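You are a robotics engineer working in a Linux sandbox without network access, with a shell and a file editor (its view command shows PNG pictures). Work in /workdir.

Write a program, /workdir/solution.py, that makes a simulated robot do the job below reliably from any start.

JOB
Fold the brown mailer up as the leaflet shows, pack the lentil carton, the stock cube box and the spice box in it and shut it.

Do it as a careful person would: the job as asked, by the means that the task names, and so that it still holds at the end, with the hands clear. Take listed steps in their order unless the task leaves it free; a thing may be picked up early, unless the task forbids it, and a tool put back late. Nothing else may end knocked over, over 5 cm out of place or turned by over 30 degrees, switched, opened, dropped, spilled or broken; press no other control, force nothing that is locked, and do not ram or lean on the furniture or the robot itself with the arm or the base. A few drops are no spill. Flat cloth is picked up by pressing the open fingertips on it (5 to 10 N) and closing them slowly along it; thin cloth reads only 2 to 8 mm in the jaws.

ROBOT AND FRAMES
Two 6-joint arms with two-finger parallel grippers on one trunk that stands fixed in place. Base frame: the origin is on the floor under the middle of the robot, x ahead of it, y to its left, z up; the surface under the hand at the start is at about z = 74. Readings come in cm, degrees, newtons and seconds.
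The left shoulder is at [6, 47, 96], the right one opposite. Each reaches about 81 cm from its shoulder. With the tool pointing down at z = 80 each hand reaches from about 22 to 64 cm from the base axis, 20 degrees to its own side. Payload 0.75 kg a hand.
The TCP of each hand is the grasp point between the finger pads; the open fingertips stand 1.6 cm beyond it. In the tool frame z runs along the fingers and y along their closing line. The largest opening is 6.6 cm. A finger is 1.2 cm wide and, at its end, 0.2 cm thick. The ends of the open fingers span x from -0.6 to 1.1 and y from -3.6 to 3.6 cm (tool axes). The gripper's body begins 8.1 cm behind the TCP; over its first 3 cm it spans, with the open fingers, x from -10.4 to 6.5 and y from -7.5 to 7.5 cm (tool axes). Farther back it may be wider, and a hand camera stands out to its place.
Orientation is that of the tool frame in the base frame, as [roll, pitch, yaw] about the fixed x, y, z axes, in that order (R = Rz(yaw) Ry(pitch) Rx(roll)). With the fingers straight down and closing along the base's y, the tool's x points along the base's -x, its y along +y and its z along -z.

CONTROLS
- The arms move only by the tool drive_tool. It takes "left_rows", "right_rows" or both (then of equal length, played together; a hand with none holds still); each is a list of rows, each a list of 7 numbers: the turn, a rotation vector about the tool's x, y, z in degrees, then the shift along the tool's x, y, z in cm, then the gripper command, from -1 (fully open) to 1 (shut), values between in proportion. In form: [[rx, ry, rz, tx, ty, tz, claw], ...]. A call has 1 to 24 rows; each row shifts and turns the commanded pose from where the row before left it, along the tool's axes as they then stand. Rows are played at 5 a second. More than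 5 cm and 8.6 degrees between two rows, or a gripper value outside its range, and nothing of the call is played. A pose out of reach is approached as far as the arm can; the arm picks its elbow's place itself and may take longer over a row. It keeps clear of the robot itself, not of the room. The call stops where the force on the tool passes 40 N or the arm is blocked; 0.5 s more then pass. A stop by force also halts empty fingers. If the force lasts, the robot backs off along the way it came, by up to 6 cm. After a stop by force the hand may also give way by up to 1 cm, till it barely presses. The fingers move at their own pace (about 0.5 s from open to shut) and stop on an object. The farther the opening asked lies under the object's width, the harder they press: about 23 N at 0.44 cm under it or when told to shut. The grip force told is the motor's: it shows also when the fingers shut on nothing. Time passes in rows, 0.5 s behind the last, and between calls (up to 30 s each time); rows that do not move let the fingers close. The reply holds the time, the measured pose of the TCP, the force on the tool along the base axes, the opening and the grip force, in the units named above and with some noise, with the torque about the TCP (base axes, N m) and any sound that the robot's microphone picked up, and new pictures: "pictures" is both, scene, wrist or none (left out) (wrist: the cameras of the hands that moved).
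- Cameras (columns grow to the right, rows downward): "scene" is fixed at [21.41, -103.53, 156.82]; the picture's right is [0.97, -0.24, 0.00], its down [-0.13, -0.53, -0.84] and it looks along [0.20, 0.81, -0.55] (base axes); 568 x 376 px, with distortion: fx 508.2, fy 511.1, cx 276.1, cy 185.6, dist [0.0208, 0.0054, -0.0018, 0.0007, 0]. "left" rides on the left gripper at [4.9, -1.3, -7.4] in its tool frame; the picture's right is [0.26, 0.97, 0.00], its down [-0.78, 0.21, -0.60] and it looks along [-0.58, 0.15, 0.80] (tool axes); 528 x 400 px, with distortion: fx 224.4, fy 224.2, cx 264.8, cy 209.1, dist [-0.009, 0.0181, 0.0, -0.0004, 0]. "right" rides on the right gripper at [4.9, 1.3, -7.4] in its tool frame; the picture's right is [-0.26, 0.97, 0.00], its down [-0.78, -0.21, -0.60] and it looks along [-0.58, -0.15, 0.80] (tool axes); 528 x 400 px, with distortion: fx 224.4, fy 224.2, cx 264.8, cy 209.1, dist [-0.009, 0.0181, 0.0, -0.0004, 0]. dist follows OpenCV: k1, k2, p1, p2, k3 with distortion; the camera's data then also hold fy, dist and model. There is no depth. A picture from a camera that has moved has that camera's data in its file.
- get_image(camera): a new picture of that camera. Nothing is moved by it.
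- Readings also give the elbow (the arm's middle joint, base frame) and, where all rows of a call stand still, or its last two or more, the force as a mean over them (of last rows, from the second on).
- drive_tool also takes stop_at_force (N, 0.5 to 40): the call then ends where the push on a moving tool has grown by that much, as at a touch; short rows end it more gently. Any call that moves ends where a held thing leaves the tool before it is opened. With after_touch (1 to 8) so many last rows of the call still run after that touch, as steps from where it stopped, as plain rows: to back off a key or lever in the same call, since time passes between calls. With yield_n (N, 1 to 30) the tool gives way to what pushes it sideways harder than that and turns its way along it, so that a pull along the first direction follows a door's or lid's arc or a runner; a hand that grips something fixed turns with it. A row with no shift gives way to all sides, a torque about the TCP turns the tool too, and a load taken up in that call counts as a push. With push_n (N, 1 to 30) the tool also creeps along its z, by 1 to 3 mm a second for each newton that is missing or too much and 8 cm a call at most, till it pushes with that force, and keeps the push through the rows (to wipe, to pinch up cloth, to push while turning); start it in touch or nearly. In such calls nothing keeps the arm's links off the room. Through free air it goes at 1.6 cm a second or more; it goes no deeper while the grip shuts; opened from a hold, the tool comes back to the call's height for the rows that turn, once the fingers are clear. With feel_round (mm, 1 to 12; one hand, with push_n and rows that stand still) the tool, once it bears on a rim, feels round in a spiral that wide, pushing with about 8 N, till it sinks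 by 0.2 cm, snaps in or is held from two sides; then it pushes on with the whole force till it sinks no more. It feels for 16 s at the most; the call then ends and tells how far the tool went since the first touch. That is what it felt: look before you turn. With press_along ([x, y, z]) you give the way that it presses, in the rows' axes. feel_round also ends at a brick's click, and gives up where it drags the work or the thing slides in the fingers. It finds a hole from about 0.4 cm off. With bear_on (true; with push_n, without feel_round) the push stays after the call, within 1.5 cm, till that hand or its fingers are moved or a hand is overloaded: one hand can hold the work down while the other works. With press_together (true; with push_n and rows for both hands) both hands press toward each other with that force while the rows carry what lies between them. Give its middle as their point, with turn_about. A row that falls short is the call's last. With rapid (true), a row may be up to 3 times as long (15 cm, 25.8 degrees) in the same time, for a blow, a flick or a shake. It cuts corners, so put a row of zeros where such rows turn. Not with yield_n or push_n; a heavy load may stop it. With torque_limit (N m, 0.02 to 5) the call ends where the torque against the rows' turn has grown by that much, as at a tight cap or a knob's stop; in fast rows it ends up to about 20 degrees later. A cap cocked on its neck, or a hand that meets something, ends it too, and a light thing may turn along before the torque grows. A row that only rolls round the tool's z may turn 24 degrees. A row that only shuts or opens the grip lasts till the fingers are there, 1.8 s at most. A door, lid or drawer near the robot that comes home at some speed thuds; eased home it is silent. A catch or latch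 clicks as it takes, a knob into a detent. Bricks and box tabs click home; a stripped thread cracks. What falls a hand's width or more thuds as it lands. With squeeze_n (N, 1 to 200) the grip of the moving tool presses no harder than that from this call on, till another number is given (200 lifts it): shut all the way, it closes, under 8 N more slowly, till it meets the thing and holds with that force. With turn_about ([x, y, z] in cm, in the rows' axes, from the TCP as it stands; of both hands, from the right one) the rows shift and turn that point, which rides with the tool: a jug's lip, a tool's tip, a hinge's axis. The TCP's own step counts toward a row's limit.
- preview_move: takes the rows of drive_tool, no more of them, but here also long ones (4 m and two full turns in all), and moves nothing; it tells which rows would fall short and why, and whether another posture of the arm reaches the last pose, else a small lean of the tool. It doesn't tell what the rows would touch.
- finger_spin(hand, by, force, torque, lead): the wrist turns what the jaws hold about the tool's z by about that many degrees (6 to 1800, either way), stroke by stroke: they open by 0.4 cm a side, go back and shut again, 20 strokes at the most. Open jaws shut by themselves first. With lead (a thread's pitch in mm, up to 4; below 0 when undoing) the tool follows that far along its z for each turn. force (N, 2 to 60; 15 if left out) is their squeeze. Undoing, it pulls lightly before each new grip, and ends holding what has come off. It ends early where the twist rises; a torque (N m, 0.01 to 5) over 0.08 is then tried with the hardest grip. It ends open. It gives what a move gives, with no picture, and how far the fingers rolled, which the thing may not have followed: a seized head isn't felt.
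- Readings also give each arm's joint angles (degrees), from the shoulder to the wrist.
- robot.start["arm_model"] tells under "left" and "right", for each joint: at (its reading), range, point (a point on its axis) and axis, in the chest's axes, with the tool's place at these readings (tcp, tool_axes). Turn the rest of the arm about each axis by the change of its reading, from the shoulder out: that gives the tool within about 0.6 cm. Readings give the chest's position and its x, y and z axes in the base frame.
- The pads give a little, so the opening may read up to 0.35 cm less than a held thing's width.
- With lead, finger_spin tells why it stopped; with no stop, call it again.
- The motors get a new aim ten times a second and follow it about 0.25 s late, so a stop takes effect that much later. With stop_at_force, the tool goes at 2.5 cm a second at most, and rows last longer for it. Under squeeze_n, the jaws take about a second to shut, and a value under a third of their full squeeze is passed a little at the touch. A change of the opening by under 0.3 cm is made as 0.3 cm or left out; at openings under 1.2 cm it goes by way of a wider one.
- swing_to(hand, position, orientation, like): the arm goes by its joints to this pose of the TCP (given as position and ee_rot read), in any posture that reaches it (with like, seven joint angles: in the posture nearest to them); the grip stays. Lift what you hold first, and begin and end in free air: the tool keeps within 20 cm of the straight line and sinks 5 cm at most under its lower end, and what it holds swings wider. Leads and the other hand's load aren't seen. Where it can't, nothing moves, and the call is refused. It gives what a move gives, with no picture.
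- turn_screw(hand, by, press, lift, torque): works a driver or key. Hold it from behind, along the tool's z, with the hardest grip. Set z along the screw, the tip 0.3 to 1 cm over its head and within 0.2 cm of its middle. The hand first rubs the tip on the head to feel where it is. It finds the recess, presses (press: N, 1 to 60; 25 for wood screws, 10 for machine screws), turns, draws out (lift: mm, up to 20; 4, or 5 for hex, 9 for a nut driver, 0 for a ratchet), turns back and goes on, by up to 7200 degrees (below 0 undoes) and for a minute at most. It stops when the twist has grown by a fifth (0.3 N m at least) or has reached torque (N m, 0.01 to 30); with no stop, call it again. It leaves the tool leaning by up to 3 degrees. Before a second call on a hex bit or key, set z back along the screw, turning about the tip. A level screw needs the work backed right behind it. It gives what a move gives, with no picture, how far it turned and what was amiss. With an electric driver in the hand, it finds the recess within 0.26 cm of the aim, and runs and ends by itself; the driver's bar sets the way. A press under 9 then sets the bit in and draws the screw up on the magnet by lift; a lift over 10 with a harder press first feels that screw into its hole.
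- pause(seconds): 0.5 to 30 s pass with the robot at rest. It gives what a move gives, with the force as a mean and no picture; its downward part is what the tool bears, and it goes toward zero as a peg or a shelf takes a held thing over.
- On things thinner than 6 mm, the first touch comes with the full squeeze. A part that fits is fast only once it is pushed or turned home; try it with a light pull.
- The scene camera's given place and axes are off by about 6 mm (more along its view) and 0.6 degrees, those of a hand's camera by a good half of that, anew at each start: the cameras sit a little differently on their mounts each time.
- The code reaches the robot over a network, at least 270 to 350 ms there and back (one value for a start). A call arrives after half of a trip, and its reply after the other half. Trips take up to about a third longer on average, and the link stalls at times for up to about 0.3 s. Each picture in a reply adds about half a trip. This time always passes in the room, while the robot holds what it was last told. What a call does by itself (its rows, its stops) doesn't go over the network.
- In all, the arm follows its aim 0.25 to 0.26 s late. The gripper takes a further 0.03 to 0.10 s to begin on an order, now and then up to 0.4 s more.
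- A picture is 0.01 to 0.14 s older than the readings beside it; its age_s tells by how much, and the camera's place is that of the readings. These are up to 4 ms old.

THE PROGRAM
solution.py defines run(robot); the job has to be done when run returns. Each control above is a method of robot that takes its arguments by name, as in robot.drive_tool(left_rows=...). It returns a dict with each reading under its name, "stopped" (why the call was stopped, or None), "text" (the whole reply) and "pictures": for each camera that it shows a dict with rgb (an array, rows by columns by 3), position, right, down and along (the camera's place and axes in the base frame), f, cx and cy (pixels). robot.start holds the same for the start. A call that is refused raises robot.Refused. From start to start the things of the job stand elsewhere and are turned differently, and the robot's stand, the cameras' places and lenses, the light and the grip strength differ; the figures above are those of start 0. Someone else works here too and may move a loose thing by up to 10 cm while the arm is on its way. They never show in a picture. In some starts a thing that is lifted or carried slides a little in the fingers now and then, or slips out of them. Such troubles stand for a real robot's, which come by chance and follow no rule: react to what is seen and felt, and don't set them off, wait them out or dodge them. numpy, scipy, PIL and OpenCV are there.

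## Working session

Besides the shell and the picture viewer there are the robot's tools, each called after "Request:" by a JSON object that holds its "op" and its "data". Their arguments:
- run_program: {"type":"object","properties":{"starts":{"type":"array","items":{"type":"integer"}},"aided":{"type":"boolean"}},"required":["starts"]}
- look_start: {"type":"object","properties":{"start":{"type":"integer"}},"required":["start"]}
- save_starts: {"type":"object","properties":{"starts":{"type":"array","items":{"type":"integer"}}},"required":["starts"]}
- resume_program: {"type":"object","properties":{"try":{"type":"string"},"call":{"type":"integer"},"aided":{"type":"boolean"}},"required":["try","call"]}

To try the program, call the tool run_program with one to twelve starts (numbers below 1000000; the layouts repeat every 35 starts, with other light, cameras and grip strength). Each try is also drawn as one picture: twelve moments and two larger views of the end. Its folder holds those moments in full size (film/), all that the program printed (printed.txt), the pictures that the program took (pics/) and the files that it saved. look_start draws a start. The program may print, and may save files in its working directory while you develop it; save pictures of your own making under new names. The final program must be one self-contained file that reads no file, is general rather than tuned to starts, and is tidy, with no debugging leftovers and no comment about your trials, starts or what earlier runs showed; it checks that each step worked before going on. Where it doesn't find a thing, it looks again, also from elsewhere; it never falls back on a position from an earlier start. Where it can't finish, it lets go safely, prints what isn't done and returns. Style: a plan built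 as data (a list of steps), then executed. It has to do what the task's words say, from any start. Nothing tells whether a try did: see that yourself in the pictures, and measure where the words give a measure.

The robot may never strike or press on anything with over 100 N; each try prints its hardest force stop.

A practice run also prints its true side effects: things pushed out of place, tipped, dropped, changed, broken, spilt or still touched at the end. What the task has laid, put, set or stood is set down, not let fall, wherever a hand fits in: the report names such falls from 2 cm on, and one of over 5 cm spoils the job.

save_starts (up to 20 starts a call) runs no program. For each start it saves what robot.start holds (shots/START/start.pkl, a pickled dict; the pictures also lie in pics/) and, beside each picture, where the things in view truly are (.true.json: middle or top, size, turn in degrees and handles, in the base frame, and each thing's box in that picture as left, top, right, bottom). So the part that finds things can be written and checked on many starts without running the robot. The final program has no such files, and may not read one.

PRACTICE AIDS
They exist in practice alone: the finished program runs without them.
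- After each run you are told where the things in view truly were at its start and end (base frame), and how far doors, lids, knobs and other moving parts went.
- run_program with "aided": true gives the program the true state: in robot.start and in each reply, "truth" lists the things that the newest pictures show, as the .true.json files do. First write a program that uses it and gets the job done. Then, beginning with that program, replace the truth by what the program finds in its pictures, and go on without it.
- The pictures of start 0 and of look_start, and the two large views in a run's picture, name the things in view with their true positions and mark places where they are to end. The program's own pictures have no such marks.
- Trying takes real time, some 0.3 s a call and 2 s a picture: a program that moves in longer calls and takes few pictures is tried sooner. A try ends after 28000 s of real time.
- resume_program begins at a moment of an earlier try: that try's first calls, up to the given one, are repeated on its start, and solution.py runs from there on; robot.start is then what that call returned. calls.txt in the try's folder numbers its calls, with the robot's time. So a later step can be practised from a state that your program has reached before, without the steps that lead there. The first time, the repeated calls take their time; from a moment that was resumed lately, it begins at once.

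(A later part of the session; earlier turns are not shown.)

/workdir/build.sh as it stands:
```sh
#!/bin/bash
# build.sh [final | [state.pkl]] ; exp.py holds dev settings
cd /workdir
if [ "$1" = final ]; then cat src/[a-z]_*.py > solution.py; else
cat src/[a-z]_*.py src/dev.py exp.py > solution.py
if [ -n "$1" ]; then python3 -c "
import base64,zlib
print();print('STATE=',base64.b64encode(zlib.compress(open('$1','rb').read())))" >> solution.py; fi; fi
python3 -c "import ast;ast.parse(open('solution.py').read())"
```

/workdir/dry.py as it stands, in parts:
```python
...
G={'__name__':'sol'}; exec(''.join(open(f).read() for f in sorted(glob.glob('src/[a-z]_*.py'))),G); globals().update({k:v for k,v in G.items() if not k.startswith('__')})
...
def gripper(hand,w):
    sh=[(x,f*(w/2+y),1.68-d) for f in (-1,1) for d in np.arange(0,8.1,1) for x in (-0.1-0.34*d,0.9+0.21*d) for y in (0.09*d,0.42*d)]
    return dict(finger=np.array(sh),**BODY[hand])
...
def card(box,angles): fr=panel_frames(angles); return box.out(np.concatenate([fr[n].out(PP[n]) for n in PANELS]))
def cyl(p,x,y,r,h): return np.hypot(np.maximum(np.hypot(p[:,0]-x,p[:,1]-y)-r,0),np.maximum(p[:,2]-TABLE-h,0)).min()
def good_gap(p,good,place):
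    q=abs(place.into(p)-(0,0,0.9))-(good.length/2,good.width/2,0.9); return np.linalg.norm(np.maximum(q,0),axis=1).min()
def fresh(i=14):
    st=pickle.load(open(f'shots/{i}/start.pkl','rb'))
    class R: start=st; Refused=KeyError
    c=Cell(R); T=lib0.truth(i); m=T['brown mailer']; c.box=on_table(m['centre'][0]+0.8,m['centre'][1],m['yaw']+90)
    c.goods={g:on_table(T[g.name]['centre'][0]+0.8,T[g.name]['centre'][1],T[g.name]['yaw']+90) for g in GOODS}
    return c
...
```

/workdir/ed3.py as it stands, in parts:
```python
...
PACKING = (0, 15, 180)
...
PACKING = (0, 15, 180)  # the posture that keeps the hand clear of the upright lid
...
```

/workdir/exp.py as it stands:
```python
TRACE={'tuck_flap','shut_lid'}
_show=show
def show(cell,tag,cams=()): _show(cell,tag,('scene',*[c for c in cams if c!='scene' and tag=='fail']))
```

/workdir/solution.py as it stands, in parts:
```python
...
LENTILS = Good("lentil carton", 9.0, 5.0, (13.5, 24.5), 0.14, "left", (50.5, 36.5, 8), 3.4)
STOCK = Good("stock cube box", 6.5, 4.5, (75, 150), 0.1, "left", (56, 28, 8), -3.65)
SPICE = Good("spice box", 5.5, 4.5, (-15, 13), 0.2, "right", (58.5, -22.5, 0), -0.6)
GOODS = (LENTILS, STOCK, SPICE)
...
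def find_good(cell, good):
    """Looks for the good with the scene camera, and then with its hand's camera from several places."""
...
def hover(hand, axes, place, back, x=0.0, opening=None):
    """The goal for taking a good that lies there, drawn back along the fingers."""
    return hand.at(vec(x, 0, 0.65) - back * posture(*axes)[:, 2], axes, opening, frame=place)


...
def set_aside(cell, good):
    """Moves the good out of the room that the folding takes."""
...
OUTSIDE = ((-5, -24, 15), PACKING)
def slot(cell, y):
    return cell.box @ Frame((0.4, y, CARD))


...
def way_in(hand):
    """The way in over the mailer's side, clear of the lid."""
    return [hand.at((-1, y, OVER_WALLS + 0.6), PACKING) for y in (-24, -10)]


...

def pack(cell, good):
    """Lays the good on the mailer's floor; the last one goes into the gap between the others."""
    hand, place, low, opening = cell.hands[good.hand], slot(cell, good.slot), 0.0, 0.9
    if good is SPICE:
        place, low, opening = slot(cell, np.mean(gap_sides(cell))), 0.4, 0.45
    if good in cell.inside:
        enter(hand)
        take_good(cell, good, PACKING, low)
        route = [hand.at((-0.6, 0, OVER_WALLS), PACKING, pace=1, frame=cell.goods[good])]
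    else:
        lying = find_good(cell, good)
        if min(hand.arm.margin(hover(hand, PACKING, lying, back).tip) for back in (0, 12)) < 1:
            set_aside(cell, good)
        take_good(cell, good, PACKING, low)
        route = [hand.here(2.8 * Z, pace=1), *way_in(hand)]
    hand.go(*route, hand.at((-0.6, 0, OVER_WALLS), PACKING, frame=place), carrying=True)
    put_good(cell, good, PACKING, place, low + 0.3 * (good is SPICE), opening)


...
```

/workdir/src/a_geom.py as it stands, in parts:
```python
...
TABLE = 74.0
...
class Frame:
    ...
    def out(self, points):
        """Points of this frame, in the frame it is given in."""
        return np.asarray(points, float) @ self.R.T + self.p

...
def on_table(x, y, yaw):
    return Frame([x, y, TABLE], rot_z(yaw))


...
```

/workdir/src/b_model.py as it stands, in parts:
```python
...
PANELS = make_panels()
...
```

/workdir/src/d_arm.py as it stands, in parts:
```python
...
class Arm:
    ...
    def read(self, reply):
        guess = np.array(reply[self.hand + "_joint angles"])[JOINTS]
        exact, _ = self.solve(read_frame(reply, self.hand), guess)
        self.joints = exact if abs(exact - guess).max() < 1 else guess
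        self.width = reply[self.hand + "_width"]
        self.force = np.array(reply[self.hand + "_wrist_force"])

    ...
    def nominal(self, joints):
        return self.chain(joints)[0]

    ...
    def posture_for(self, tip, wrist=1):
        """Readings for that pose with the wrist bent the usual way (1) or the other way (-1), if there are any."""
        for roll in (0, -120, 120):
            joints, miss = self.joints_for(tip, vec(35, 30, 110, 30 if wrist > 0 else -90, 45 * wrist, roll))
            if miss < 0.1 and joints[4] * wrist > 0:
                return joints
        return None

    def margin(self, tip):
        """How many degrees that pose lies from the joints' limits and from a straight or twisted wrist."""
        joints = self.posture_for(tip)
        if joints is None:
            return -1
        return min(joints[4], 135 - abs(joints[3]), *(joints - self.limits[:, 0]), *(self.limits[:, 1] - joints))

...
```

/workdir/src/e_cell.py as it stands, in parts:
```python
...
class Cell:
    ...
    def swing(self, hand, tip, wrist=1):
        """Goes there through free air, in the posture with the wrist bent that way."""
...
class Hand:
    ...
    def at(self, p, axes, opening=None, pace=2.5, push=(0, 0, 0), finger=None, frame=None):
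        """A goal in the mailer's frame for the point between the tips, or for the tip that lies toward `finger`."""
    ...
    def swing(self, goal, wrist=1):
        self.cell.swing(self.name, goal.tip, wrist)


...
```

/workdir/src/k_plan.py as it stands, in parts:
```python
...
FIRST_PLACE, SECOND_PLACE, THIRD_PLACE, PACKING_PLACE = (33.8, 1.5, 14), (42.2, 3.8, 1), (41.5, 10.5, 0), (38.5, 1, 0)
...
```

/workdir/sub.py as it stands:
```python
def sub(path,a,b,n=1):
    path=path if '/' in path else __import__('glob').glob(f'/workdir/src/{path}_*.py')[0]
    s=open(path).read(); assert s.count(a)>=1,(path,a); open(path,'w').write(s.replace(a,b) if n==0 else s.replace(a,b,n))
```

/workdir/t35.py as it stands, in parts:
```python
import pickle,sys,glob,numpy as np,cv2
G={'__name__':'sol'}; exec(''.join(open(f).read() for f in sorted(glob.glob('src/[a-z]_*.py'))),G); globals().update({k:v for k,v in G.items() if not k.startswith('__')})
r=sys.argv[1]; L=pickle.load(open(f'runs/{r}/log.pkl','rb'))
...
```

```bash
cd /workdir && cat > t44.py <<'EOF'
"""pack with displaced goods, kinematically: python3 t44.py"""
import sys,copy,numpy as np
from multiprocessing import Pool
from dry import *
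import dry as D
s=np.linspace(0,1,30)[:,None]
LEAF=np.concatenate([np.array([x,40.2,74])*(1-s)+np.array([x+1.5,24,103])*s for x in np.arange(59.7,80,1.)]+[np.array([70,y,74])*(1-s)+np.array([84,y,100])*s for y in np.arange(-20,20.1,1.)])
LT=cKDTree(LEAF)
def trial(args):
    seed,gi=args; rng=np.random.default_rng(seed); good=GOODS[gi]
    cell=fresh(14); cell.box=on_table(*PACKING_PLACE); cell.angles={n:90 for n in PANELS if n.endswith(("front","back","ear","outer","top","inner"))}; cell.angles['lid']=0
    tree=cKDTree(card(cell.box,cell.angles))
    cell.goods={g:on_table(*g.aside) for g in GOODS[gi:]}
    for g in GOODS[:gi]: cell.goods[g]=slot(cell,{LENTILS:4.8,STOCK:-5.75}[g] if gi==2 else g.slot)
    while True:
        r,a=rng.uniform(4,10),rng.uniform(0,2*np.pi); pl=on_table(good.aside[0]+r*np.cos(a),good.aside[1]+r*np.sin(a),good.aside[2]+rng.uniform(-30,30))
        c=pl.out([(x*good.length/2,y*good.width/2,0) for x in(-1,0,1) for y in (-1,0,1)])
        if ((c[:,0]>59.5)&(c[:,1]>22)&(c[:,1]<41)).any() or c[:,0].max()>68 or cyl(c,61,57,11,5)<1 or cyl(c,35,56.5,10,5)<1 or cyl(c,40.8,-37,8,3)<1 or ((c[:,1]<-30)&(abs(c[:,0]-54.5)<2.5)).any(): continue
        if any(good_gap(c,g,cell.goods[g])<1.5 for g in GOODS[gi+1:]): continue
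        break
    cell.goods[good]=pl; worst={}; ctx={}
    def keep(k,d):
        if d<worst.get(k,1.0): worst[k]=round(float(d),1)
    def test(h,j,w):
        a=cell.arms[h]; tool=a.nominal(j); keep('j',np.minimum(j-a.limits[:,0],a.limits[:,1]-j).min())
        for k,p in gripper(h,w).items():
            p=tool.out(p)
            if k!='finger': keep('table',p[:,2].min()-TABLE); keep('card',tree.query(p)[0].min()+0.3)
            keep('leaf',LT.query(p)[0].min()); keep('cover',cyl(p,35,56.5,10,8)); keep('maker',cyl(p,61,57,11,6)); keep('marble',min(cyl(p,40.8,-37,8,3),cyl(p,40.8,-37,3.5,9)))
            for g in GOODS[gi+1:]: keep('good',good_gap(p,g,cell.goods[g])+0.6)
    def play(commands,**o):
        for h,fr in commands.items():
            a=cell.arms[h]
            for j,(_,w) in list(zip(ctx[h],fr))[::2]+[(a.aim,fr[-1])]: a.joints=j; a.opening=w; test(h,j,w if w>0 else good.width)
            a.width=a.opening if a.opening>0 else good.width
    for h,a in cell.arms.items():
        def cf(j,lag,push,h=h,a=a): ctx.setdefault(h,[]).append(j); return a.nominal(j)
        a.command_for=cf
    move=cell.move
    def mv(**k): ctx['left']=[];ctx['right']=[]; move(**k)
    def swing_to(hand,like,**k):
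        a=cell.arms[hand]; j0,j1=a.joints,np.delete(like,2)
        for s in np.linspace(0,1,12): test(hand,j0+s*(j1-j0),a.opening)
        a.joints=j1; return dict(stopped=None,text='')
    cell.robot.swing_to=swing_to; cell.play=play; cell.move=mv; cell.settle=lambda *a:None; cell.picture=lambda *a:None
    G['find_good']=lambda c,g:c.goods[g]; G['fit_good']=lambda c,p,g,guess:(c.goods[g],1)
    hand=cell.hands[good.hand]; hand.swing(hand.at(*OUTSIDE)); worst.clear(); res='ok'
    calls=[]; sa=D.set_aside
    def sa2(*a): calls.append(1); sa(*a)
    G['set_aside']=sa2
    try:
        if 'always' in sys.argv: sa2(cell,good)
        G['pack'](cell,good)
    except Failed as e: res=str(e)[:40]+str([f.name for f in traceback.extract_tb(sys.exc_info()[2])][1:4])
    return gi,pl.p[:2].round(1),round(pl.yaw),len(calls),res,worst
if __name__=='__main__':
    with Pool(8) as p: out=p.map(trial,[(s,g) for g in range(3) for s in range(60)])
    for g in range(3):
        o=[r for r in out if r[0]==g]; print(GOODS[g].name,'fail',sum(r[4]!='ok' for r in o),'aside',sum(r[3] for r in o),'touch',sum(any(v<0.5 for k,v in r[5].items() if k!='j') for r in o),'of',len(o))
        if 'v' in sys.argv:
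            for r in sorted(o,key=lambda r:r[1][0]):
                if r[4]!='ok' or any(v<0.5 for v in r[5].values()): print('  ',*r[1:])
EOF
nproc; time OMP_NUM_THREADS=1 python3 t44.py v; OMP_NUM_THREADS=1 python3 t44.py always v
```

```text
2
lentil carton fail 10 aside 6 touch 8 of 60
   [43.8 39.6] -16 0 the left hand cannot reach [42.9 37.5 78['pack', 'go', 'mv'] {'cover': 0.8}
   [43.9 37.1] -18 0 the left hand cannot reach [43.  35.4 78['pack', 'go', 'mv'] {}
   [44.7 43.4] 20 0 ok {'cover': 0.0}
   [45.6 38.8] -16 0 the left hand cannot reach [44.5 36.9 78['pack', 'go', 'mv'] {}
   [45.9 41.3] -16 0 the left hand cannot reach [43.8 37.2 79['pack', 'go', 'mv'] {'cover': 0.7}
   [46.5 42.5] 0 0 ok {'cover': 0.0}
   [46.8 45.5] 3 0 ok {'cover': 0.0}
   [47.1 44. ] 5 0 ok {'cover': 0.0}
   [47.1 45.5] -7 0 the left hand cannot reach [46.1 43.5 78['pack', 'go', 'mv'] {'cover': 0.0}
   [47.3 44. ] -15 0 the left hand cannot reach [45.1 39.8 78['pack', 'go', 'mv'] {'cover': 0.0}
   [49.5 44.3] -20 0 the left hand cannot reach [45.9 38.5 79['pack', 'go', 'mv'] {'cover': 0.0}
   [51.2 43.4] -18 0 the left hand cannot reach [47.1 37.9 79['pack', 'go', 'mv'] {'cover': 0.0, 'maker': 0.8}
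   [52.4 42.4] -17 0 the left hand cannot reach [48.  37.2 79['pack', 'go', 'mv'] {'cover': 0.6, 'maker': 0.8}
   [52.9 42.3] -12 0 the left hand cannot reach [49.9 38.8 78['pack', 'go', 'mv'] {'maker': 0.8}
stock cube box fail 1 aside 4 touch 6 of 60
   [49.3 31.1] -16 1 ok {'leaf': 0.2}
   [51.1 30.3] -16 1 ok {'leaf': 0.2}
   [51.4 32.8] -16 1 ok {'leaf': 0.2}
   [52.8 35.5] -15 1 ok {'leaf': 0.1}
   [53.1 20.1] 35 0 ok {'card': 0.4}
   [55.  35.8] -20 0 the left hand cannot reach [51.1 33.4 78['pack', 'go', 'mv'] {}
   [56.2 19.6] 6 0 ok {'card': 0.4}
spice box fail 1 aside 9 touch 5 of 60
   [ 54.8 -13.5] -5 0 ok {'card': 0.4}
   [ 55.1 -13.5] -15 0 ok {'card': 0.4}
   [ 55.3 -15. ] -23 0 ok {'card': 0.4}
   [ 55.4 -25.8] 29 0 the right hand cannot reach [ 53.2 -25.5['pack', 'go', 'mv'] {}
   [ 57.8 -14. ] -5 0 ok {'card': 0.4}
   [ 63.3 -14.8] 3 1 ok {'card': 0.4}
lentil carton fail 0 aside 60 touch 4 of 60
   [44.7 43.4] 20 1 ok {'cover': 0.0}
   [46.8 45.5] 3 1 ok {'cover': 0.0}
   [47.1 44. ] 5 1 ok {'cover': 0.0}
   [47.1 45.5] -7 1 ok {'cover': 0.0}
stock cube box fail 0 aside 60 touch 60 of 60
   [46.4 27.3] 37 1 ok {'leaf': 0.2}
   [46.7 26. ] -6 1 ok {'leaf': 0.2}
   [47.  28.2] 4 1 ok {'leaf': 0.2}
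   [47.4 32.3] 20 1 ok {'leaf': 0.2}
   [48.  31.2] 30 1 ok {'leaf': 0.2}
   [48.  25.7] -8 1 ok {'leaf': 0.2}
   [48.1 28.8] 25 1 ok {'leaf': 0.2}
   [48.1 29.6] 28 1 ok {'leaf': 0.2}
   [48.3 30. ] 37 1 ok {'leaf': 0.2}
   [48.3 23.3] -9 1 ok {'leaf': 0.2}
   [48.7 26.7] 24 1 ok {'leaf': 0.2}
   [49.1 24.5] 9 1 ok {'leaf': 0.2}
   [49.2 22.6] 21 1 ok {'card': 1.0, 'leaf': 0.2}
   [49.2 26.3] -14 1 ok {'leaf': 0.2}
   [49.3 31.1] -16 1 ok {'leaf': 0.2}
   [49.9 25.2] 32 1 ok {'leaf': 0.2}
   [50.2 19.8] -8 1 ok {'card': 0.6, 'leaf': 0.2}
   [50.2 34.9] 20 1 ok {'leaf': 0.2}
   [50.2 29.6] 34 1 ok {'leaf': 0.2}
   [50.5 29.4] -15 1 ok {'leaf': 0.2}
   [50.6 28.2] 23 1 ok {'leaf': 0.2}
   [50.7 27.4] -17 1 ok {'leaf': 0.2}
   [50.8 24.4] 9 1 ok {'leaf': 0.2}
   [50.9 21.7] -14 1 ok {'leaf': 0.2}
   [50.9 27.8] -1 1 ok {'leaf': 0.2}
   [50.9 24.6] 2 1 ok {'leaf': 0.2}
   [51.  23.8] 22 1 ok {'leaf': 0.2}
   [51.  31.4] 12 1 ok {'leaf': 0.2}
   [51.1 27.6] -14 1 ok {'leaf': 0.2}
   [51.1 30.3] -16 1 ok {'leaf': 0.2}
   [51.2 28. ] 14 1 ok {'leaf': 0.2}
   [51.4 32.8] -16 1 ok {'leaf': 0.2}
   [51.5 25.8] 1 1 ok {'leaf': 0.2}
   [51.7 27.8] 9 1 ok {'leaf': 0.2}
   [51.7 21. ] -18 1 ok {'leaf': 0.2}
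   [51.8 35.7] 27 1 ok {'leaf': 0.2}
   [51.9 31. ] 32 1 ok {'leaf': 0.2}
   [51.9 26.5] 2 1 ok {'leaf': 0.2}
   [52. 34.] 0 1 ok {'leaf': 0.2}
   [52.2 26.1] -13 1 ok {'leaf': 0.2}
   [52.3 37. ] 3 1 ok {'leaf': 0.2}
   [52.4 31. ] 9 1 ok {'leaf': 0.2}
   [52.6 37. ] -7 1 ok {'leaf': 0.1}
   [52.8 35.5] -15 1 ok {'leaf': 0.1}
   [53.  32.1] -8 1 ok {'leaf': 0.2}
   [53.  21.9] -20 1 ok {'leaf': 0.2}
   [53.1 20.1] 35 1 ok {'card': 0.7, 'leaf': 0.2}
   [53.1 33.6] -7 1 ok {'leaf': 0.2}
   [53.8 37.7] 27 1 ok {'leaf': 0.2}
   [53.9 37. ] 14 1 ok {'leaf': 0.2}
   [54.3 33.3] 27 1 ok {'leaf': 0.2}
   [54.3 33.1] 30 1 ok {'leaf': 0.2}
   [54.4 32. ] 21 1 ok {'leaf': 0.2}
   [54.7 21.7] -5 1 ok {'leaf': 0.2}
   [55.  35.8] -20 1 ok {'leaf': 0.2}
   [55.2 24. ] -2 1 ok {'leaf': 0.2}
   [55.8 32.7] 2 1 ok {'leaf': 0.1}
   [56.2 19.6] 6 1 ok {'leaf': 0.2}
   [57.1 18.3] -14 1 ok {'leaf': 0.3}
   [58.3 18.3] -15 1 ok {'leaf': 0.3}
spice box fail 0 aside 60 touch 11 of 60
   [ 52.7 -15.6] 12 1 ok {'card': 0.4}
   [ 53.5 -19.1] 4 1 ok {'card': 0.4}
   [ 54.8 -13.5] -5 1 ok {'card': 0.4}
   [ 55.1 -15. ] -3 1 ok {'card': 0.4}
   [ 55.1 -13.5] -15 1 ok {'card': 0.4}
   [ 55.3 -15. ] -23 1 ok {'card': 0.4}
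   [ 56.4 -13.5] 6 1 ok {'card': 0.4}
   [ 57.5 -14.7] -28 1 ok {'card': 0.4}
   [ 59.2 -15.6] -26 1 ok {'card': 0.3}
   [ 60.4 -16.6] -25 1 ok {'card': 0.3}
   [ 63.3 -14.8] 3 1 ok {'card': 0.4}
real	0m38.407s
user	1m13.514s
sys	0m1.866s
```

```bash
cd /workdir && cat > t45.py <<'EOF'
from dry import *
cell=fresh(14); cell.box=on_table(*PACKING_PLACE); print(cell.arms['left'].limits.T)
for good,pl in ((LENTILS,(49.5,44.3,-20)),(LENTILS,(43.9,37.1,-18)),(LENTILS,LENTILS.aside),(STOCK,(55,35.8,-20)),(STOCK,STOCK.aside),(SPICE,(55.4,-25.8,29)),(SPICE,SPICE.aside)):
    hand=cell.hands[good.hand]; a=hand.arm
    print(good.name,pl,[(a.posture_for(g.tip),round(a.margin(g.tip))) for g in (hover(hand,PACKING,on_table(*pl),12),hover(hand,PACKING,on_table(*pl),0),way_in(hand)[0])])
EOF
python3 t45.py
```

```text
[[-175. -104.    2. -175. -105. -175.]
 [ 175.   70.  178.  175.  126.  175.]]
lentil carton (49.5, 44.3, -20) [(array([ -0.7,   9.2, 116.8,   8.2,  40.2, 153.7]), 21), (array([  1. ,  29. , 113.9,  12.3,  23.4, 150.2]), 23), (array([  40.8,   10.5,  121.3,  -16.1,   37.8, -127.4]), 38)]
lentil carton (43.9, 37.1, -18) [(array([ 13.6,   1.4, 127.4,   1.9,  36.2, 174.2]), 1), (array([ 14.1,  23.8, 124.8,   3.6,  16.4, 172.7]), 2), (array([  40.8,   10.5,  121.3,  -16.1,   37.8, -127.4]), 38)]
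lentil carton (50.5, 36.5, 8) [(array([  18.4,   13. ,  111.1,   -9.8,   42.7, -147.2]), 28), (array([  16.4,   31.7,  108.1,  -13.6,   27.1, -144.2]), 27), (array([  40.8,   10.5,  121.3,  -16.1,   37.8, -127.4]), 38)]
stock cube box (55, 35.8, -20) [(array([ 11.3,  19.1, 101.6,   3.2,  44.4, 169.3]), 6), (array([ 11.9,  37. ,  97.2,   4.1,  30.9, 168.7]), 6), (array([  40.8,   10.5,  121.3,  -16.1,   37.8, -127.4]), 38)]
stock cube box (56, 28, 8) [(array([  26.3,   26.6,   89.4,  -10.7,   52. , -140. ]), 35), (array([  24.3,   42.7,   85.4,  -12.5,   39.7, -139. ]), 27), (array([  40.8,   10.5,  121.3,  -16.1,   37.8, -127.4]), 38)]
spice box (55.4, -25.8, 29) [(array([ 22.1,  24.8,  92.3,   2.4,  47.9, 171.6]), 3), (array([ 22.5,  41.9,  87.1,   2.9,  36. , 171.4]), 4), (array([  43.3,   12.5,  118.3,  -16.3,   39.3, -125. ]), 39)]
spice box (58.5, -22.5, 0) [(array([  29.5,   34. ,   76.4,   -8.8,   56.7, -146.6]), 28), (array([  27.8,   49.8,   70.9,   -9.6,   46.3, -146.4]), 20), (array([  43.3,   12.5,  118.3,  -16.3,   39.3, -125. ]), 39)]
```

```bash
cd /workdir && python3 - <<'EOF'
from sub import sub
sub('i','''        lying = find_good(cell, good)
        if min(hand.arm.margin(hover(hand, PACKING, lying, back).tip) for back in (0, 12)) < 1:
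            set_aside(cell, good)
''','''        if not can_carry_in(hand, find_good(cell, good)):
            set_aside(cell, good)
''')
sub('i','''def pack(cell, good):''','''def can_carry_in(hand, place):
    """Whether the hand can take a good from there into the mailer without its wrist's roll meeting the end stop."""
    tips = [goal.tip for goal in (hover(hand, PACKING, place, 0), hover(hand, PACKING, place, 12), *way_in(hand))]
    return min(map(hand.arm.margin, tips)) > 3 and np.ptp([hand.arm.posture_for(tip)[5] for tip in tips]) < 90


def pack(cell, good):''')
import glob,re
for f in sorted(glob.glob('src/[a-z]_*.py')):
    s=open(f).read()
    print(f,repr(s[:12]),repr(s[-6:]))
EOF
OMP_NUM_THREADS=1 python3 t44.py v
```

```text
src/a_geom.py '"""Fold a ro' ' best\n'
src/b_model.py '\n\n# --------' 'hich\n\n'
src/c_cam.py '\n\n# --------' 'view\n\n'
src/d_arm.py '\n\n# --------' ' TIP\n\n'
src/e_cell.py '\n\n# --------' 'ions)\n'
src/f_find.py '\n\n# --------' 'ANDS)\n'
src/g_track.py '\n\n# --------' 'out")\n'
src/i_goods.py '\n\n# --------' 'cell)\n'
src/j_fold.py '\n\n# --------' '80)))\n'
src/k_plan.py '\n\n# --------' 'ut.")\n'
lentil carton fail 0 aside 18 touch 5 of 60
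   [44.7 43.4] 20 0 ok {'cover': 0.0}
   [46.5 42.5] 0 0 ok {'cover': 0.0}
   [46.8 45.5] 3 0 ok {'cover': 0.0}
   [47.1 44. ] 5 0 ok {'cover': 0.0}
   [47.1 45.5] -7 1 ok {'cover': 0.0}
stock cube box fail 0 aside 5 touch 7 of 60
   [49.3 31.1] -16 1 ok {'leaf': 0.2}
   [51.1 30.3] -16 1 ok {'leaf': 0.2}
   [51.4 32.8] -16 1 ok {'leaf': 0.2}
   [52.8 35.5] -15 1 ok {'leaf': 0.1}
   [53.1 20.1] 35 0 ok {'card': 0.4}
   [55.  35.8] -20 1 ok {'leaf': 0.2}
   [56.2 19.6] 6 0 ok {'card': 0.4}
spice box fail 0 aside 10 touch 5 of 60
   [ 54.8 -13.5] -5 0 ok {'card': 0.4}
   [ 55.1 -13.5] -15 0 ok {'card': 0.4}
   [ 55.3 -15. ] -23 0 ok {'card': 0.4}
   [ 57.8 -14. ] -5 0 ok {'card': 0.4}
   [ 63.3 -14.8] 3 1 ok {'card': 0.4}
```

```bash
cd /workdir && python3 - <<'EOF'
import glob
for f in sorted(glob.glob('src/[a-z]_*.py')):
    s=open(f).read(); open(f,'w').write(s.rstrip('\n')+'\n')
EOF
./build.sh final && python3 - <<'EOF'
import re
s=open('/workdir/solution.py').read()
print('triple blanks',len(re.findall(r'\n\n\n\n',s)),'long lines',[i+1 for i,l in enumerate(s.split('\n')) if len(l)>122], 'open(' in s, 'truth' in s)
EOF
diff old/final_087.py solution.py; python3 -m pyflakes solution.py 2>&1 | head; cp solution.py old/final_088.py; cp -r src old/src_088
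```

```text
triple blanks 0 long lines [] False False
243d242
< 
449d447
< 
588d585
< 
1309a1307,1312
> def can_carry_in(hand, place):
>     """Whether the hand can take a good from there into the mailer without its wrist's roll meeting the end stop."""
>     tips = [goal.tip for goal in (hover(hand, PACKING, place, 0), hover(hand, PACKING, place, 12), *way_in(hand))]
>     return min(map(hand.arm.margin, tips)) > 3 and np.ptp([hand.arm.posture_for(tip)[5] for tip in tips]) < 90
> 
> 
1320,1321c1323
<         lying = find_good(cell, good)
<         if min(hand.arm.margin(hover(hand, PACKING, lying, back).tip) for back in (0, 12)) < 1:
---
>         if not can_carry_in(hand, find_good(cell, good)):
python3.13: No module named pyflakes
```

Request:
{"op": "run_program", "data": {"starts": [1013,1023,1024,1025,1026,1027,1028,1029,1030,1031,1032,1033]}}

```text
start 1013: the program ran to its end; ended at 1253 s after 604 calls; force stops 1, the hardest at 40 N; side effects: none; picture: runs/088_start1013/film.png
truly, at the start (base frame, cm): brown mailer middle [33.5, -8.6, 74.1], turned -77.0 degrees; lentil carton middle [45.6, 31.2, 74.9], turned -105.0 degrees; brown mailer inside top [33.9, -8.5, 74.3], turned -77.0 degrees; stock cube box middle [60.9, 12.3, 74.9], turned -82.0 degrees; spice box middle [49.2, -25.1, 74.9], turned -88.0 degrees; brown mailer right front ear middle [27.7, -22.3, 74.1], turned to -0.0 degrees (shut 90.0, open 0.0); brown mailer right outer wall middle [36.3, -21.0, 74.1], turned to -0.0 degrees (shut 90.0, open 0.0); brown mailer front wall middle [25.0, -10.5, 74.1], turned to 0.0 degrees (shut 90.0, open 0.0); brown mailer right wall top middle [37.0, -24.2, 74.1], turned to 0.0 degrees (shut 90.0, open 0.0); brown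 mailer right inner wall middle [37.7, -27.3, 74.1], turned to 0.0 degrees (shut 90.0, open 0.0); brown mailer left inner wall middle [29.3, 10.1, 74.1], turned to 0.0 degrees (shut 90.0, open 0.0); brown mailer right back ear middle [44.6, -18.5, 74.1], turned to 0.0 degrees (shut 90.0, open 0.0); brown mailer left wall top middle [30.0, 7.0, 74.1], turned to 0.0 degrees (shut 90.0, open 0.0); brown mailer back wall middle [42.1, -6.6, 74.1], turned to -0.0 degrees (shut 90.0, open 0.0); brown mailer left outer wall middle [30.7, 3.9, 74.1], turned to -0.0 degrees (shut 90.0, open 0.0); brown mailer left front ear middle [22.4, 1.3, 74.1], turned to -0.0 degrees (shut 90.0, open 0.0)
truly, at the end (base frame, cm): brown mailer right wall top middle [39.0, -8.3, 80.0], turned to 83.2 degrees (shut 90.0, open 0.0); brown mailer left wall top middle [39.8, 10.8, 80.0], turned to 81.5 degrees (shut 90.0, open 0.0); brown mailer right outer wall middle [39.0, -8.6, 77.1], turned to 89.6 degrees (shut 90.0, open 0.0); brown mailer right inner wall middle [39.0, -7.9, 77.2], turned to 96.0 degrees (shut 90.0, open 0.0); brown mailer left outer wall middle [39.8, 11.1, 77.1], turned to 89.6 degrees (shut 90.0, open 0.0); brown mailer right lid wing middle [39.0, -7.2, 77.6], turned to 95.0 degrees (shut 90.0, open 0.0); brown mailer left inner wall middle [39.8, 10.4, 77.2], turned to 97.7 degrees (shut 90.0, open 0.0); brown mailer left lid wing middle [39.7, 9.9, 77.6], turned to 91.8 degrees (shut 90.0, open 0.0); eight-sided hub middle [26.0, -38.5, 77.9], turned -90.0 degrees; brown mailer lid middle [39.4, 1.3, 79.7], turned to 91.0 degrees (shut 90.0, open 0.0); brown mailer front wall middle [33.5, 1.5, 77.0], turned to 89.1 degrees (shut 90.0, open 0.0); brown mailer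 tuck flap middle [33.8, 1.5, 76.9], turned to 88.5 degrees (shut 90.0, open 0.0); marble foot middle [40.0, -38.5, 76.7], turned -90.0 degrees; brown mailer back wall middle [45.2, 1.0, 77.1], turned to 91.3 degrees (shut 90.0, open 0.0); yoghurt maker cover middle [34.2, 56.0, 79.6], turned 180.0 degrees; square post middle [54.5, -43.0, 75.2], turned -98.0 degrees
truly, parts that move: brown mailer right front ear turns from 90 (shut) to 0 (open) degrees: -0 at the start, -37.5 to 162.9 on the way, 89.5 at the end; brown mailer right outer wall turns from 90 (shut) to 0 (open) degrees: -0 at the start, -0.1 to 90.6 on the way, 89.6 at the end; brown mailer front wall turns from 90 (shut) to 0 (open) degrees: 0 at the start, 0 to 149.7 on the way, 89.1 at the end; brown mailer right wall top turns from 90 (shut) to 0 (open) degrees: 0 at the start, -0.2 to 98.9 on the way, 83.2 at the end; brown mailer right inner wall turns from 90 (shut) to 0 (open) degrees: 0 at the start, 0 to 105.2 on the way, 96 at the end; brown mailer left inner wall turns from 90 (shut) to 0 (open) degrees: 0 at the start, -0.2 to 109.2 on the way, 97.7 at the end; brown mailer right back ear turns from 90 (shut) to 0 (open) degrees: 0 at the start, -13.1 to 161.1 on the way, 89.5 at the end; brown mailer left wall top turns from 90 (shut) to 0 (open) degrees: 0 at the start, 0 to 98.8 on the way, 81.5 at the end
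The mailer is folded, packed and shut.

start 1023: the program ran to its end; ended at 1305 s after 641 calls; force stops 0; side effects: none; picture: runs/088_start1023/film.png
truly, at the start (base frame, cm): brown mailer middle [36.6, -5.5, 74.1], turned -82.0 degrees; lentil carton middle [52.4, 28.8, 74.9], turned -109.0 degrees; brown mailer inside top [37.0, -5.4, 74.3], turned -82.0 degrees; stock cube box middle [50.4, 15.4, 74.9], turned -71.0 degrees; spice box middle [55.2, -24.8, 74.9], turned -77.0 degrees; brown mailer front wall middle [27.9, -6.7, 74.1], turned to 0.0 degrees (shut 90.0, open 0.0); brown mailer right front ear middle [29.6, -18.6, 74.1], turned to -0.0 degrees (shut 90.0, open 0.0); brown mailer right outer wall middle [38.3, -18.1, 74.1], turned to -0.0 degrees (shut 90.0, open 0.0); brown mailer right wall top middle [38.8, -21.3, 74.1], turned to 0.0 degrees (shut 90.0, open 0.0); brown mailer right inner wall middle [39.2, -24.5, 74.1], turned to 0.0 degrees (shut 90.0, open 0.0); brown mailer back wall middle [45.3, -4.3, 74.1], turned to -0.0 degrees (shut 90.0, open 0.0); brown mailer right back ear middle [46.8, -16.3, 74.1], turned to 0.0 degrees (shut 90.0, open 0.0); brown mailer left front ear middle [26.4, 5.3, 74.1], turned to -0.0 degrees (shut 90.0, open 0.0); brown mailer left outer wall middle [34.9, 7.2, 74.1], turned to -0.0 degrees (shut 90.0, open 0.0); brown mailer left inner wall middle [34.0, 13.5, 74.1], turned to 0.0 degrees (shut 90.0, open 0.0); brown mailer left wall top middle [34.4, 10.4, 74.1], turned to 0.0 degrees (shut 90.0, open 0.0)
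truly, at the end (base frame, cm): brown mailer right wall top middle [39.4, -8.9, 80.0], turned to 80.6 degrees (shut 90.0, open 0.0); brown mailer left wall top middle [39.7, 10.2, 80.0], turned to 83.4 degrees (shut 90.0, open 0.0); brown mailer right outer wall middle [39.4, -9.2, 77.1], turned to 89.6 degrees (shut 90.0, open 0.0); brown mailer left outer wall middle [39.7, 10.5, 77.1], turned to 89.6 degrees (shut 90.0, open 0.0); brown mailer right inner wall middle [39.4, -8.5, 77.2], turned to 98.6 degrees (shut 90.0, open 0.0); brown mailer left inner wall middle [39.7, 9.8, 77.2], turned to 95.8 degrees (shut 90.0, open 0.0); brown mailer left lid wing middle [39.7, 9.3, 77.6], turned to 91.1 degrees (shut 90.0, open 0.0); brown mailer right lid wing middle [39.4, -7.8, 77.6], turned to 96.1 degrees (shut 90.0, open 0.0); eight-sided hub middle [26.0, -38.5, 77.9], turned -90.0 degrees; brown mailer lid middle [39.6, 0.6, 79.7], turned to 90.9 degrees (shut 90.0, open 0.0); marble foot middle [40.0, -38.5, 76.7], turned -90.0 degrees; brown mailer front wall middle [33.6, 0.7, 77.0], turned to 89.1 degrees (shut 90.0, open 0.0); brown mailer tuck flap middle [33.9, 0.7, 76.9], turned to 88.7 degrees (shut 90.0, open 0.0); brown mailer back wall middle [45.4, 0.6, 77.1], turned to 91.3 degrees (shut 90.0, open 0.0); square post middle [54.5, -43.0, 75.2], turned -98.0 degrees; yoghurt maker cover middle [34.2, 56.0, 79.6], turned 180.0 degrees
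truly, parts that move: brown mailer front wall turns from 90 (shut) to 0 (open) degrees: 0 at the start, 0 to 149 on the way, 89.1 at the end; brown mailer right front ear turns from 90 (shut) to 0 (open) degrees: -0 at the start, -36.7 to 160.9 on the way, 89.5 at the end; brown mailer right outer wall turns from 90 (shut) to 0 (open) degrees: -0 at the start, -0.2 to 90.5 on the way, 89.6 at the end; brown mailer right wall top turns from 90 (shut) to 0 (open) degrees: 0 at the start, -0.1 to 98 on the way, 80.6 at the end; brown mailer right inner wall turns from 90 (shut) to 0 (open) degrees: 0 at the start, 0 to 110.3 on the way, 98.6 at the end; brown mailer back wall turns from 90 (shut) to 0 (open) degrees: -0 at the start, -0.1 to 149.7 on the way, 91.3 at the end; brown mailer right back ear turns from 90 (shut) to 0 (open) degrees: 0 at the start, -17.8 to 160 on the way, 89.5 at the end; brown mailer left front ear turns from 90 (shut) to 0 (open) degrees: -0 at the start, -30.9 to 164.9 on the way, 89.5 at the end
The mailer is folded, packed and shut.

start 1024: the program ran to its end; ended at 1317 s after 627 calls; force stops 0; side effects: none; picture: runs/088_start1024/film.png
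truly, at the start (base frame, cm): brown mailer middle [34.4, -4.4, 74.1], turned -81.0 degrees; lentil carton middle [41.4, 27.5, 74.9], turned -57.0 degrees; brown mailer inside top [34.8, -4.3, 74.3], turned -81.0 degrees; stock cube box middle [47.1, 17.8, 74.9], turned -55.0 degrees; spice box middle [55.4, -20.5, 74.9], turned -55.0 degrees; brown mailer left inner wall middle [31.5, 14.6, 74.1], turned to 0.0 degrees (shut 90.0, open 0.0); brown mailer left wall top middle [32.0, 11.4, 74.1], turned to 0.0 degrees (shut 90.0, open 0.0); brown mailer left back ear middle [41.1, 8.9, 74.1], turned to 0.0 degrees (shut 90.0, open 0.0); brown mailer left outer wall middle [32.5, 8.2, 74.1], turned to -0.0 degrees (shut 90.0, open 0.0); brown mailer left lid wing middle [50.1, 9.0, 74.1], turned to 0.0 degrees (shut 90.0, open 0.0); brown mailer front wall middle [25.8, -5.7, 74.1], turned to 0.0 degrees (shut 90.0, open 0.0); brown mailer left front ear middle [24.0, 6.3, 74.1], turned to -0.0 degrees (shut 90.0, open 0.0); brown mailer right front ear middle [27.7, -17.7, 74.1], turned to -0.0 degrees (shut 90.0, open 0.0); brown mailer right outer wall middle [36.4, -17.0, 74.1], turned to -0.0 degrees (shut 90.0, open 0.0); brown mailer back wall middle [43.2, -3.0, 74.1], turned to -0.0 degrees (shut 90.0, open 0.0); brown mailer right wall top middle [36.9, -20.2, 74.1], turned to 0.0 degrees (shut 90.0, open 0.0)
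truly, at the end (base frame, cm): brown mailer left wall top middle [38.6, 11.2, 80.0], turned to 89.9 degrees (shut 90.0, open 0.0); brown mailer right wall top middle [39.1, -7.8, 80.0], turned to 81.9 degrees (shut 90.0, open 0.0); brown mailer left outer wall middle [38.6, 11.5, 77.1], turned to 89.5 degrees (shut 90.0, open 0.0); brown mailer right outer wall middle [39.1, -8.2, 77.1], turned to 89.6 degrees (shut 90.0, open 0.0); brown mailer left lid wing middle [38.6, 10.2, 77.6], turned to 93.7 degrees (shut 90.0, open 0.0); brown mailer left inner wall middle [38.6, 10.8, 77.1], turned to 89.4 degrees (shut 90.0, open 0.0); brown mailer right inner wall middle [39.1, -7.5, 77.2], turned to 97.4 degrees (shut 90.0, open 0.0); brown mailer right lid wing middle [39.1, -6.7, 77.6], turned to 99.0 degrees (shut 90.0, open 0.0); eight-sided hub middle [26.0, -38.5, 77.9], turned -90.0 degrees; brown mailer lid middle [38.9, 1.7, 79.8], turned to 90.7 degrees (shut 90.0, open 0.0); brown mailer front wall middle [32.9, 1.5, 77.0], turned to 89.2 degrees (shut 90.0, open 0.0); brown mailer tuck flap middle [33.2, 1.5, 77.0], turned to 88.9 degrees (shut 90.0, open 0.0); marble foot middle [40.0, -38.5, 76.7], turned -90.0 degrees; brown mailer back wall middle [44.7, 1.8, 77.1], turned to 91.2 degrees (shut 90.0, open 0.0); yoghurt maker cover middle [34.2, 56.0, 79.6], turned 180.0 degrees; square post middle [54.5, -43.0, 75.2], turned -98.0 degrees
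truly, parts that move: brown mailer left inner wall turns from 90 (shut) to 0 (open) degrees: 0 at the start, -0.1 to 109.6 on the way, 89.4 at the end; brown mailer left wall top turns from 90 (shut) to 0 (open) degrees: 0 at the start, 0 to 98.8 on the way, 89.9 at the end; brown mailer left back ear turns from 90 (shut) to 0 (open) degrees: 0 at the start, -37.1 to 163.9 on the way, 89.5 at the end; brown mailer left outer wall turns from 90 (shut) to 0 (open) degrees: -0 at the start, -0.2 to 90.6 on the way, 89.5 at the end; brown mailer left lid wing turns from 90 (shut) to 0 (open) degrees: 0 at the start, 0 to 162.8 on the way, 93.7 at the end; brown mailer front wall turns from 90 (shut) to 0 (open) degrees: 0 at the start, 0 to 148.2 on the way, 89.2 at the end; brown mailer left front ear turns from 90 (shut) to 0 (open) degrees: -0 at the start, -27.8 to 162.5 on the way, 89.5 at the end; brown mailer right front ear turns from 90 (shut) to 0 (open) degrees: -0 at the start, -36.1 to 156.9 on the way, 89.5 at the end
The mailer is folded, packed and shut.

start 1025: the program ran to its end; ended at 1273 s after 631 calls; force stops 1, the hardest at 40 N; side effects: none; picture: runs/088_start1025/film.png
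truly, at the start (base frame, cm): brown mailer middle [34.5, 0.3, 74.1], turned -95.0 degrees; lentil carton middle [38.6, 26.8, 74.9], turned -67.0 degrees; brown mailer inside top [34.9, 0.2, 74.3], turned -95.0 degrees; stock cube box middle [50.7, 20.0, 74.9], turned -111.0 degrees; spice box middle [51.0, -30.0, 74.9], turned -73.0 degrees; brown mailer left wall top middle [36.0, 16.2, 74.1], turned to 0.0 degrees (shut 90.0, open 0.0); brown mailer left inner wall middle [36.3, 19.4, 74.1], turned to 0.0 degrees (shut 90.0, open 0.0); brown mailer left outer wall middle [35.7, 13.0, 74.1], turned to -0.0 degrees (shut 90.0, open 0.0); brown mailer left back ear middle [44.3, 11.5, 74.1], turned to 0.0 degrees (shut 90.0, open 0.0); brown mailer left front ear middle [27.0, 13.1, 74.1], turned to -0.0 degrees (shut 90.0, open 0.0); brown mailer right outer wall middle [33.4, -12.4, 74.1], turned to -0.0 degrees (shut 90.0, open 0.0); brown mailer left lid wing middle [53.0, 9.5, 74.1], turned to 0.0 degrees (shut 90.0, open 0.0); brown mailer right wall top middle [33.1, -15.6, 74.1], turned to 0.0 degrees (shut 90.0, open 0.0); brown mailer right front ear middle [24.8, -11.0, 74.1], turned to -0.0 degrees (shut 90.0, open 0.0); brown mailer right back ear middle [42.1, -12.6, 74.1], turned to 0.0 degrees (shut 90.0, open 0.0); brown mailer back wall middle [43.3, -0.5, 74.1], turned to -0.0 degrees (shut 90.0, open 0.0)
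truly, at the end (base frame, cm): brown mailer left wall top middle [38.0, 11.1, 79.9], turned to 93.6 degrees (shut 90.0, open 0.0); brown mailer right wall top middle [38.1, -8.0, 80.0], turned to 82.4 degrees (shut 90.0, open 0.0); brown mailer left outer wall middle [38.0, 11.4, 77.1], turned to 89.5 degrees (shut 90.0, open 0.0); brown mailer left inner wall middle [38.0, 10.7, 77.1], turned to 85.7 degrees (shut 90.0, open 0.0); brown mailer right outer wall middle [38.1, -8.3, 77.1], turned to 89.6 degrees (shut 90.0, open 0.0); brown mailer left lid wing middle [38.0, 10.0, 77.6], turned to 96.1 degrees (shut 90.0, open 0.0); brown mailer right inner wall middle [38.1, -7.6, 77.2], turned to 96.8 degrees (shut 90.0, open 0.0); brown mailer right lid wing middle [38.1, -6.9, 77.6], turned to 95.9 degrees (shut 90.0, open 0.0); brown mailer lid middle [38.1, 1.6, 79.7], turned to 91.0 degrees (shut 90.0, open 0.0); brown mailer front wall middle [32.1, 1.5, 77.0], turned to 89.1 degrees (shut 90.0, open 0.0); brown mailer tuck flap middle [32.4, 1.5, 76.9], turned to 88.6 degrees (shut 90.0, open 0.0); brown mailer back wall middle [43.9, 1.6, 77.1], turned to 91.3 degrees (shut 90.0, open 0.0); eight-sided hub middle [26.0, -43.5, 77.9], turned -90.0 degrees; marble foot middle [40.0, -43.5, 76.7], turned -90.0 degrees; yoghurt maker cover middle [34.2, 51.0, 79.6], turned 180.0 degrees; square post middle [54.5, -48.0, 75.2], turned -98.0 degrees
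truly, parts that move: brown mailer left wall top turns from 90 (shut) to 0 (open) degrees: 0 at the start, 0 to 98.9 on the way, 93.6 at the end; brown mailer left inner wall turns from 90 (shut) to 0 (open) degrees: 0 at the start, 0 to 110.2 on the way, 85.7 at the end; brown mailer left outer wall turns from 90 (shut) to 0 (open) degrees: -0 at the start, -0.3 to 90.6 on the way, 89.5 at the end; brown mailer left back ear turns from 90 (shut) to 0 (open) degrees: 0 at the start, -40.2 to 164.2 on the way, 89.5 at the end; brown mailer left front ear turns from 90 (shut) to 0 (open) degrees: -0 at the start, -31.7 to 165.1 on the way, 89.5 at the end; brown mailer right outer wall turns from 90 (shut) to 0 (open) degrees: -0 at the start, -0.2 to 90.4 on the way, 89.6 at the end; brown mailer left lid wing turns from 90 (shut) to 0 (open) degrees: 0 at the start, 0 to 166.5 on the way, 96.1 at the end; brown mailer right wall top turns from 90 (shut) to 0 (open) degrees: 0 at the start, -0.1 to 98.1 on the way, 82.4 at the end
The mailer is folded, packed and shut.

start 1026: the program ran to its end; ended at 1336 s after 657 calls; force stops 0; side effects: none; picture: runs/088_start1026/film.png
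truly, at the start (base frame, cm): brown mailer middle [33.0, 0.4, 74.1], turned -112.0 degrees; lentil carton middle [39.3, 28.5, 74.9], turned -56.0 degrees; brown mailer inside top [33.4, 0.2, 74.3], turned -112.0 degrees; stock cube box middle [54.8, 17.4, 74.9], turned -68.0 degrees; spice box middle [49.9, -24.4, 74.9], turned -124.0 degrees; brown mailer left inner wall middle [40.3, 18.1, 74.1], turned to 0.0 degrees (shut 90.0, open 0.0); brown mailer left wall top middle [39.1, 15.1, 74.1], turned to 0.0 degrees (shut 90.0, open 0.0); brown mailer left front ear middle [29.6, 14.8, 74.1], turned to -0.0 degrees (shut 90.0, open 0.0); brown mailer left outer wall middle [37.9, 12.1, 74.1], turned to -0.0 degrees (shut 90.0, open 0.0); brown mailer right back ear middle [36.4, -14.1, 74.1], turned to 0.0 degrees (shut 90.0, open 0.0); brown mailer right outer wall middle [28.2, -11.4, 74.1], turned to -0.0 degrees (shut 90.0, open 0.0); brown mailer right wall top middle [26.9, -14.4, 74.1], turned to 0.0 degrees (shut 90.0, open 0.0); brown mailer right inner wall middle [25.7, -17.4, 74.1], turned to 0.0 degrees (shut 90.0, open 0.0); brown mailer right lid wing middle [45.1, -16.4, 74.1], turned to 0.0 degrees (shut 90.0, open 0.0); brown mailer back wall middle [41.2, -3.0, 74.1], turned to -0.0 degrees (shut 90.0, open 0.0); brown mailer left back ear middle [45.6, 8.2, 74.1], turned to 0.0 degrees (shut 90.0, open 0.0)
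truly, at the end (base frame, cm): brown mailer right wall top middle [38.7, -8.4, 80.0], turned to 82.5 degrees (shut 90.0, open 0.0); brown mailer left wall top middle [39.1, 10.6, 80.0], turned to 82.0 degrees (shut 90.0, open 0.0); brown mailer right outer wall middle [38.7, -8.7, 77.1], turned to 89.6 degrees (shut 90.0, open 0.0); brown mailer right inner wall middle [38.8, -8.0, 77.2], turned to 96.7 degrees (shut 90.0, open 0.0); brown mailer left outer wall middle [39.1, 11.0, 77.1], turned to 89.6 degrees (shut 90.0, open 0.0); brown mailer right lid wing middle [38.8, -7.3, 77.6], turned to 96.8 degrees (shut 90.0, open 0.0); brown mailer left inner wall middle [39.1, 10.3, 77.2], turned to 97.2 degrees (shut 90.0, open 0.0); brown mailer left lid wing middle [39.1, 9.7, 77.6], turned to 93.1 degrees (shut 90.0, open 0.0); eight-sided hub middle [26.0, -38.5, 77.9], turned -90.0 degrees; brown mailer lid middle [39.0, 1.1, 79.7], turned to 91.0 degrees (shut 90.0, open 0.0); brown mailer front wall middle [33.0, 1.2, 77.0], turned to 89.1 degrees (shut 90.0, open 0.0); brown mailer tuck flap middle [33.3, 1.2, 76.9], turned to 88.5 degrees (shut 90.0, open 0.0); marble foot middle [40.0, -38.5, 76.7], turned -90.0 degrees; brown mailer back wall middle [44.8, 1.0, 77.1], turned to 91.3 degrees (shut 90.0, open 0.0); square post middle [54.5, -43.0, 75.2], turned -98.0 degrees; yoghurt maker cover middle [34.2, 56.0, 79.6], turned 180.0 degrees
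truly, parts that move: brown mailer left inner wall turns from 90 (shut) to 0 (open) degrees: 0 at the start, 0 to 109.1 on the way, 97.2 at the end; brown mailer left wall top turns from 90 (shut) to 0 (open) degrees: 0 at the start, -0.3 to 98.5 on the way, 82 at the end; brown mailer left front ear turns from 90 (shut) to 0 (open) degrees: -0 at the start, -32 to 163.4 on the way, 89.5 at the end; brown mailer left outer wall turns from 90 (shut) to 0 (open) degrees: -0 at the start, -0.2 to 90.6 on the way, 89.6 at the end; brown mailer right back ear turns from 90 (shut) to 0 (open) degrees: 0 at the start, -18.9 to 163.2 on the way, 89.5 at the end; brown mailer right outer wall turns from 90 (shut) to 0 (open) degrees: -0 at the start, -0.2 to 90.6 on the way, 89.6 at the end; brown mailer right wall top turns from 90 (shut) to 0 (open) degrees: 0 at the start, 0 to 98.7 on the way, 82.5 at the end; brown mailer right inner wall turns from 90 (shut) to 0 (open) degrees: 0 at the start, 0 to 110 on the way, 96.7 at the end
The mailer is folded, packed and shut.

start 1027: the program ran to its end; ended at 1300 s after 606 calls; force stops 0; side effects: none; picture: runs/088_start1027/film.png
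truly, at the start (base frame, cm): brown mailer middle [34.4, -7.7, 74.1], turned -82.0 degrees; lentil carton middle [41.2, 31.1, 74.9], turned -86.0 degrees; brown mailer inside top [34.8, -7.6, 74.3], turned -82.0 degrees; stock cube box middle [55.3, 14.3, 74.9], turned -67.0 degrees; spice box middle [58.9, -24.2, 74.9], turned -91.0 degrees; brown mailer right outer wall middle [36.2, -20.3, 74.1], turned to -0.0 degrees (shut 90.0, open 0.0); brown mailer right back ear middle [44.7, -18.5, 74.1], turned to 0.0 degrees (shut 90.0, open 0.0); brown mailer back wall middle [43.2, -6.5, 74.1], turned to -0.0 degrees (shut 90.0, open 0.0); brown mailer right wall top middle [36.6, -23.5, 74.1], turned to 0.0 degrees (shut 90.0, open 0.0); brown mailer right inner wall middle [37.1, -26.7, 74.1], turned to 0.0 degrees (shut 90.0, open 0.0); brown mailer right front ear middle [27.5, -20.9, 74.1], turned to -0.0 degrees (shut 90.0, open 0.0); brown mailer front wall middle [25.7, -8.9, 74.1], turned to 0.0 degrees (shut 90.0, open 0.0); brown mailer right lid wing middle [53.3, -16.0, 74.1], turned to 0.0 degrees (shut 90.0, open 0.0); brown mailer lid middle [51.7, -5.3, 74.1], turned to -0.0 degrees (shut 90.0, open 0.0); brown mailer left inner wall middle [31.8, 11.3, 74.1], turned to 0.0 degrees (shut 90.0, open 0.0); brown mailer left back ear middle [41.3, 5.5, 74.1], turned to 0.0 degrees (shut 90.0, open 0.0)
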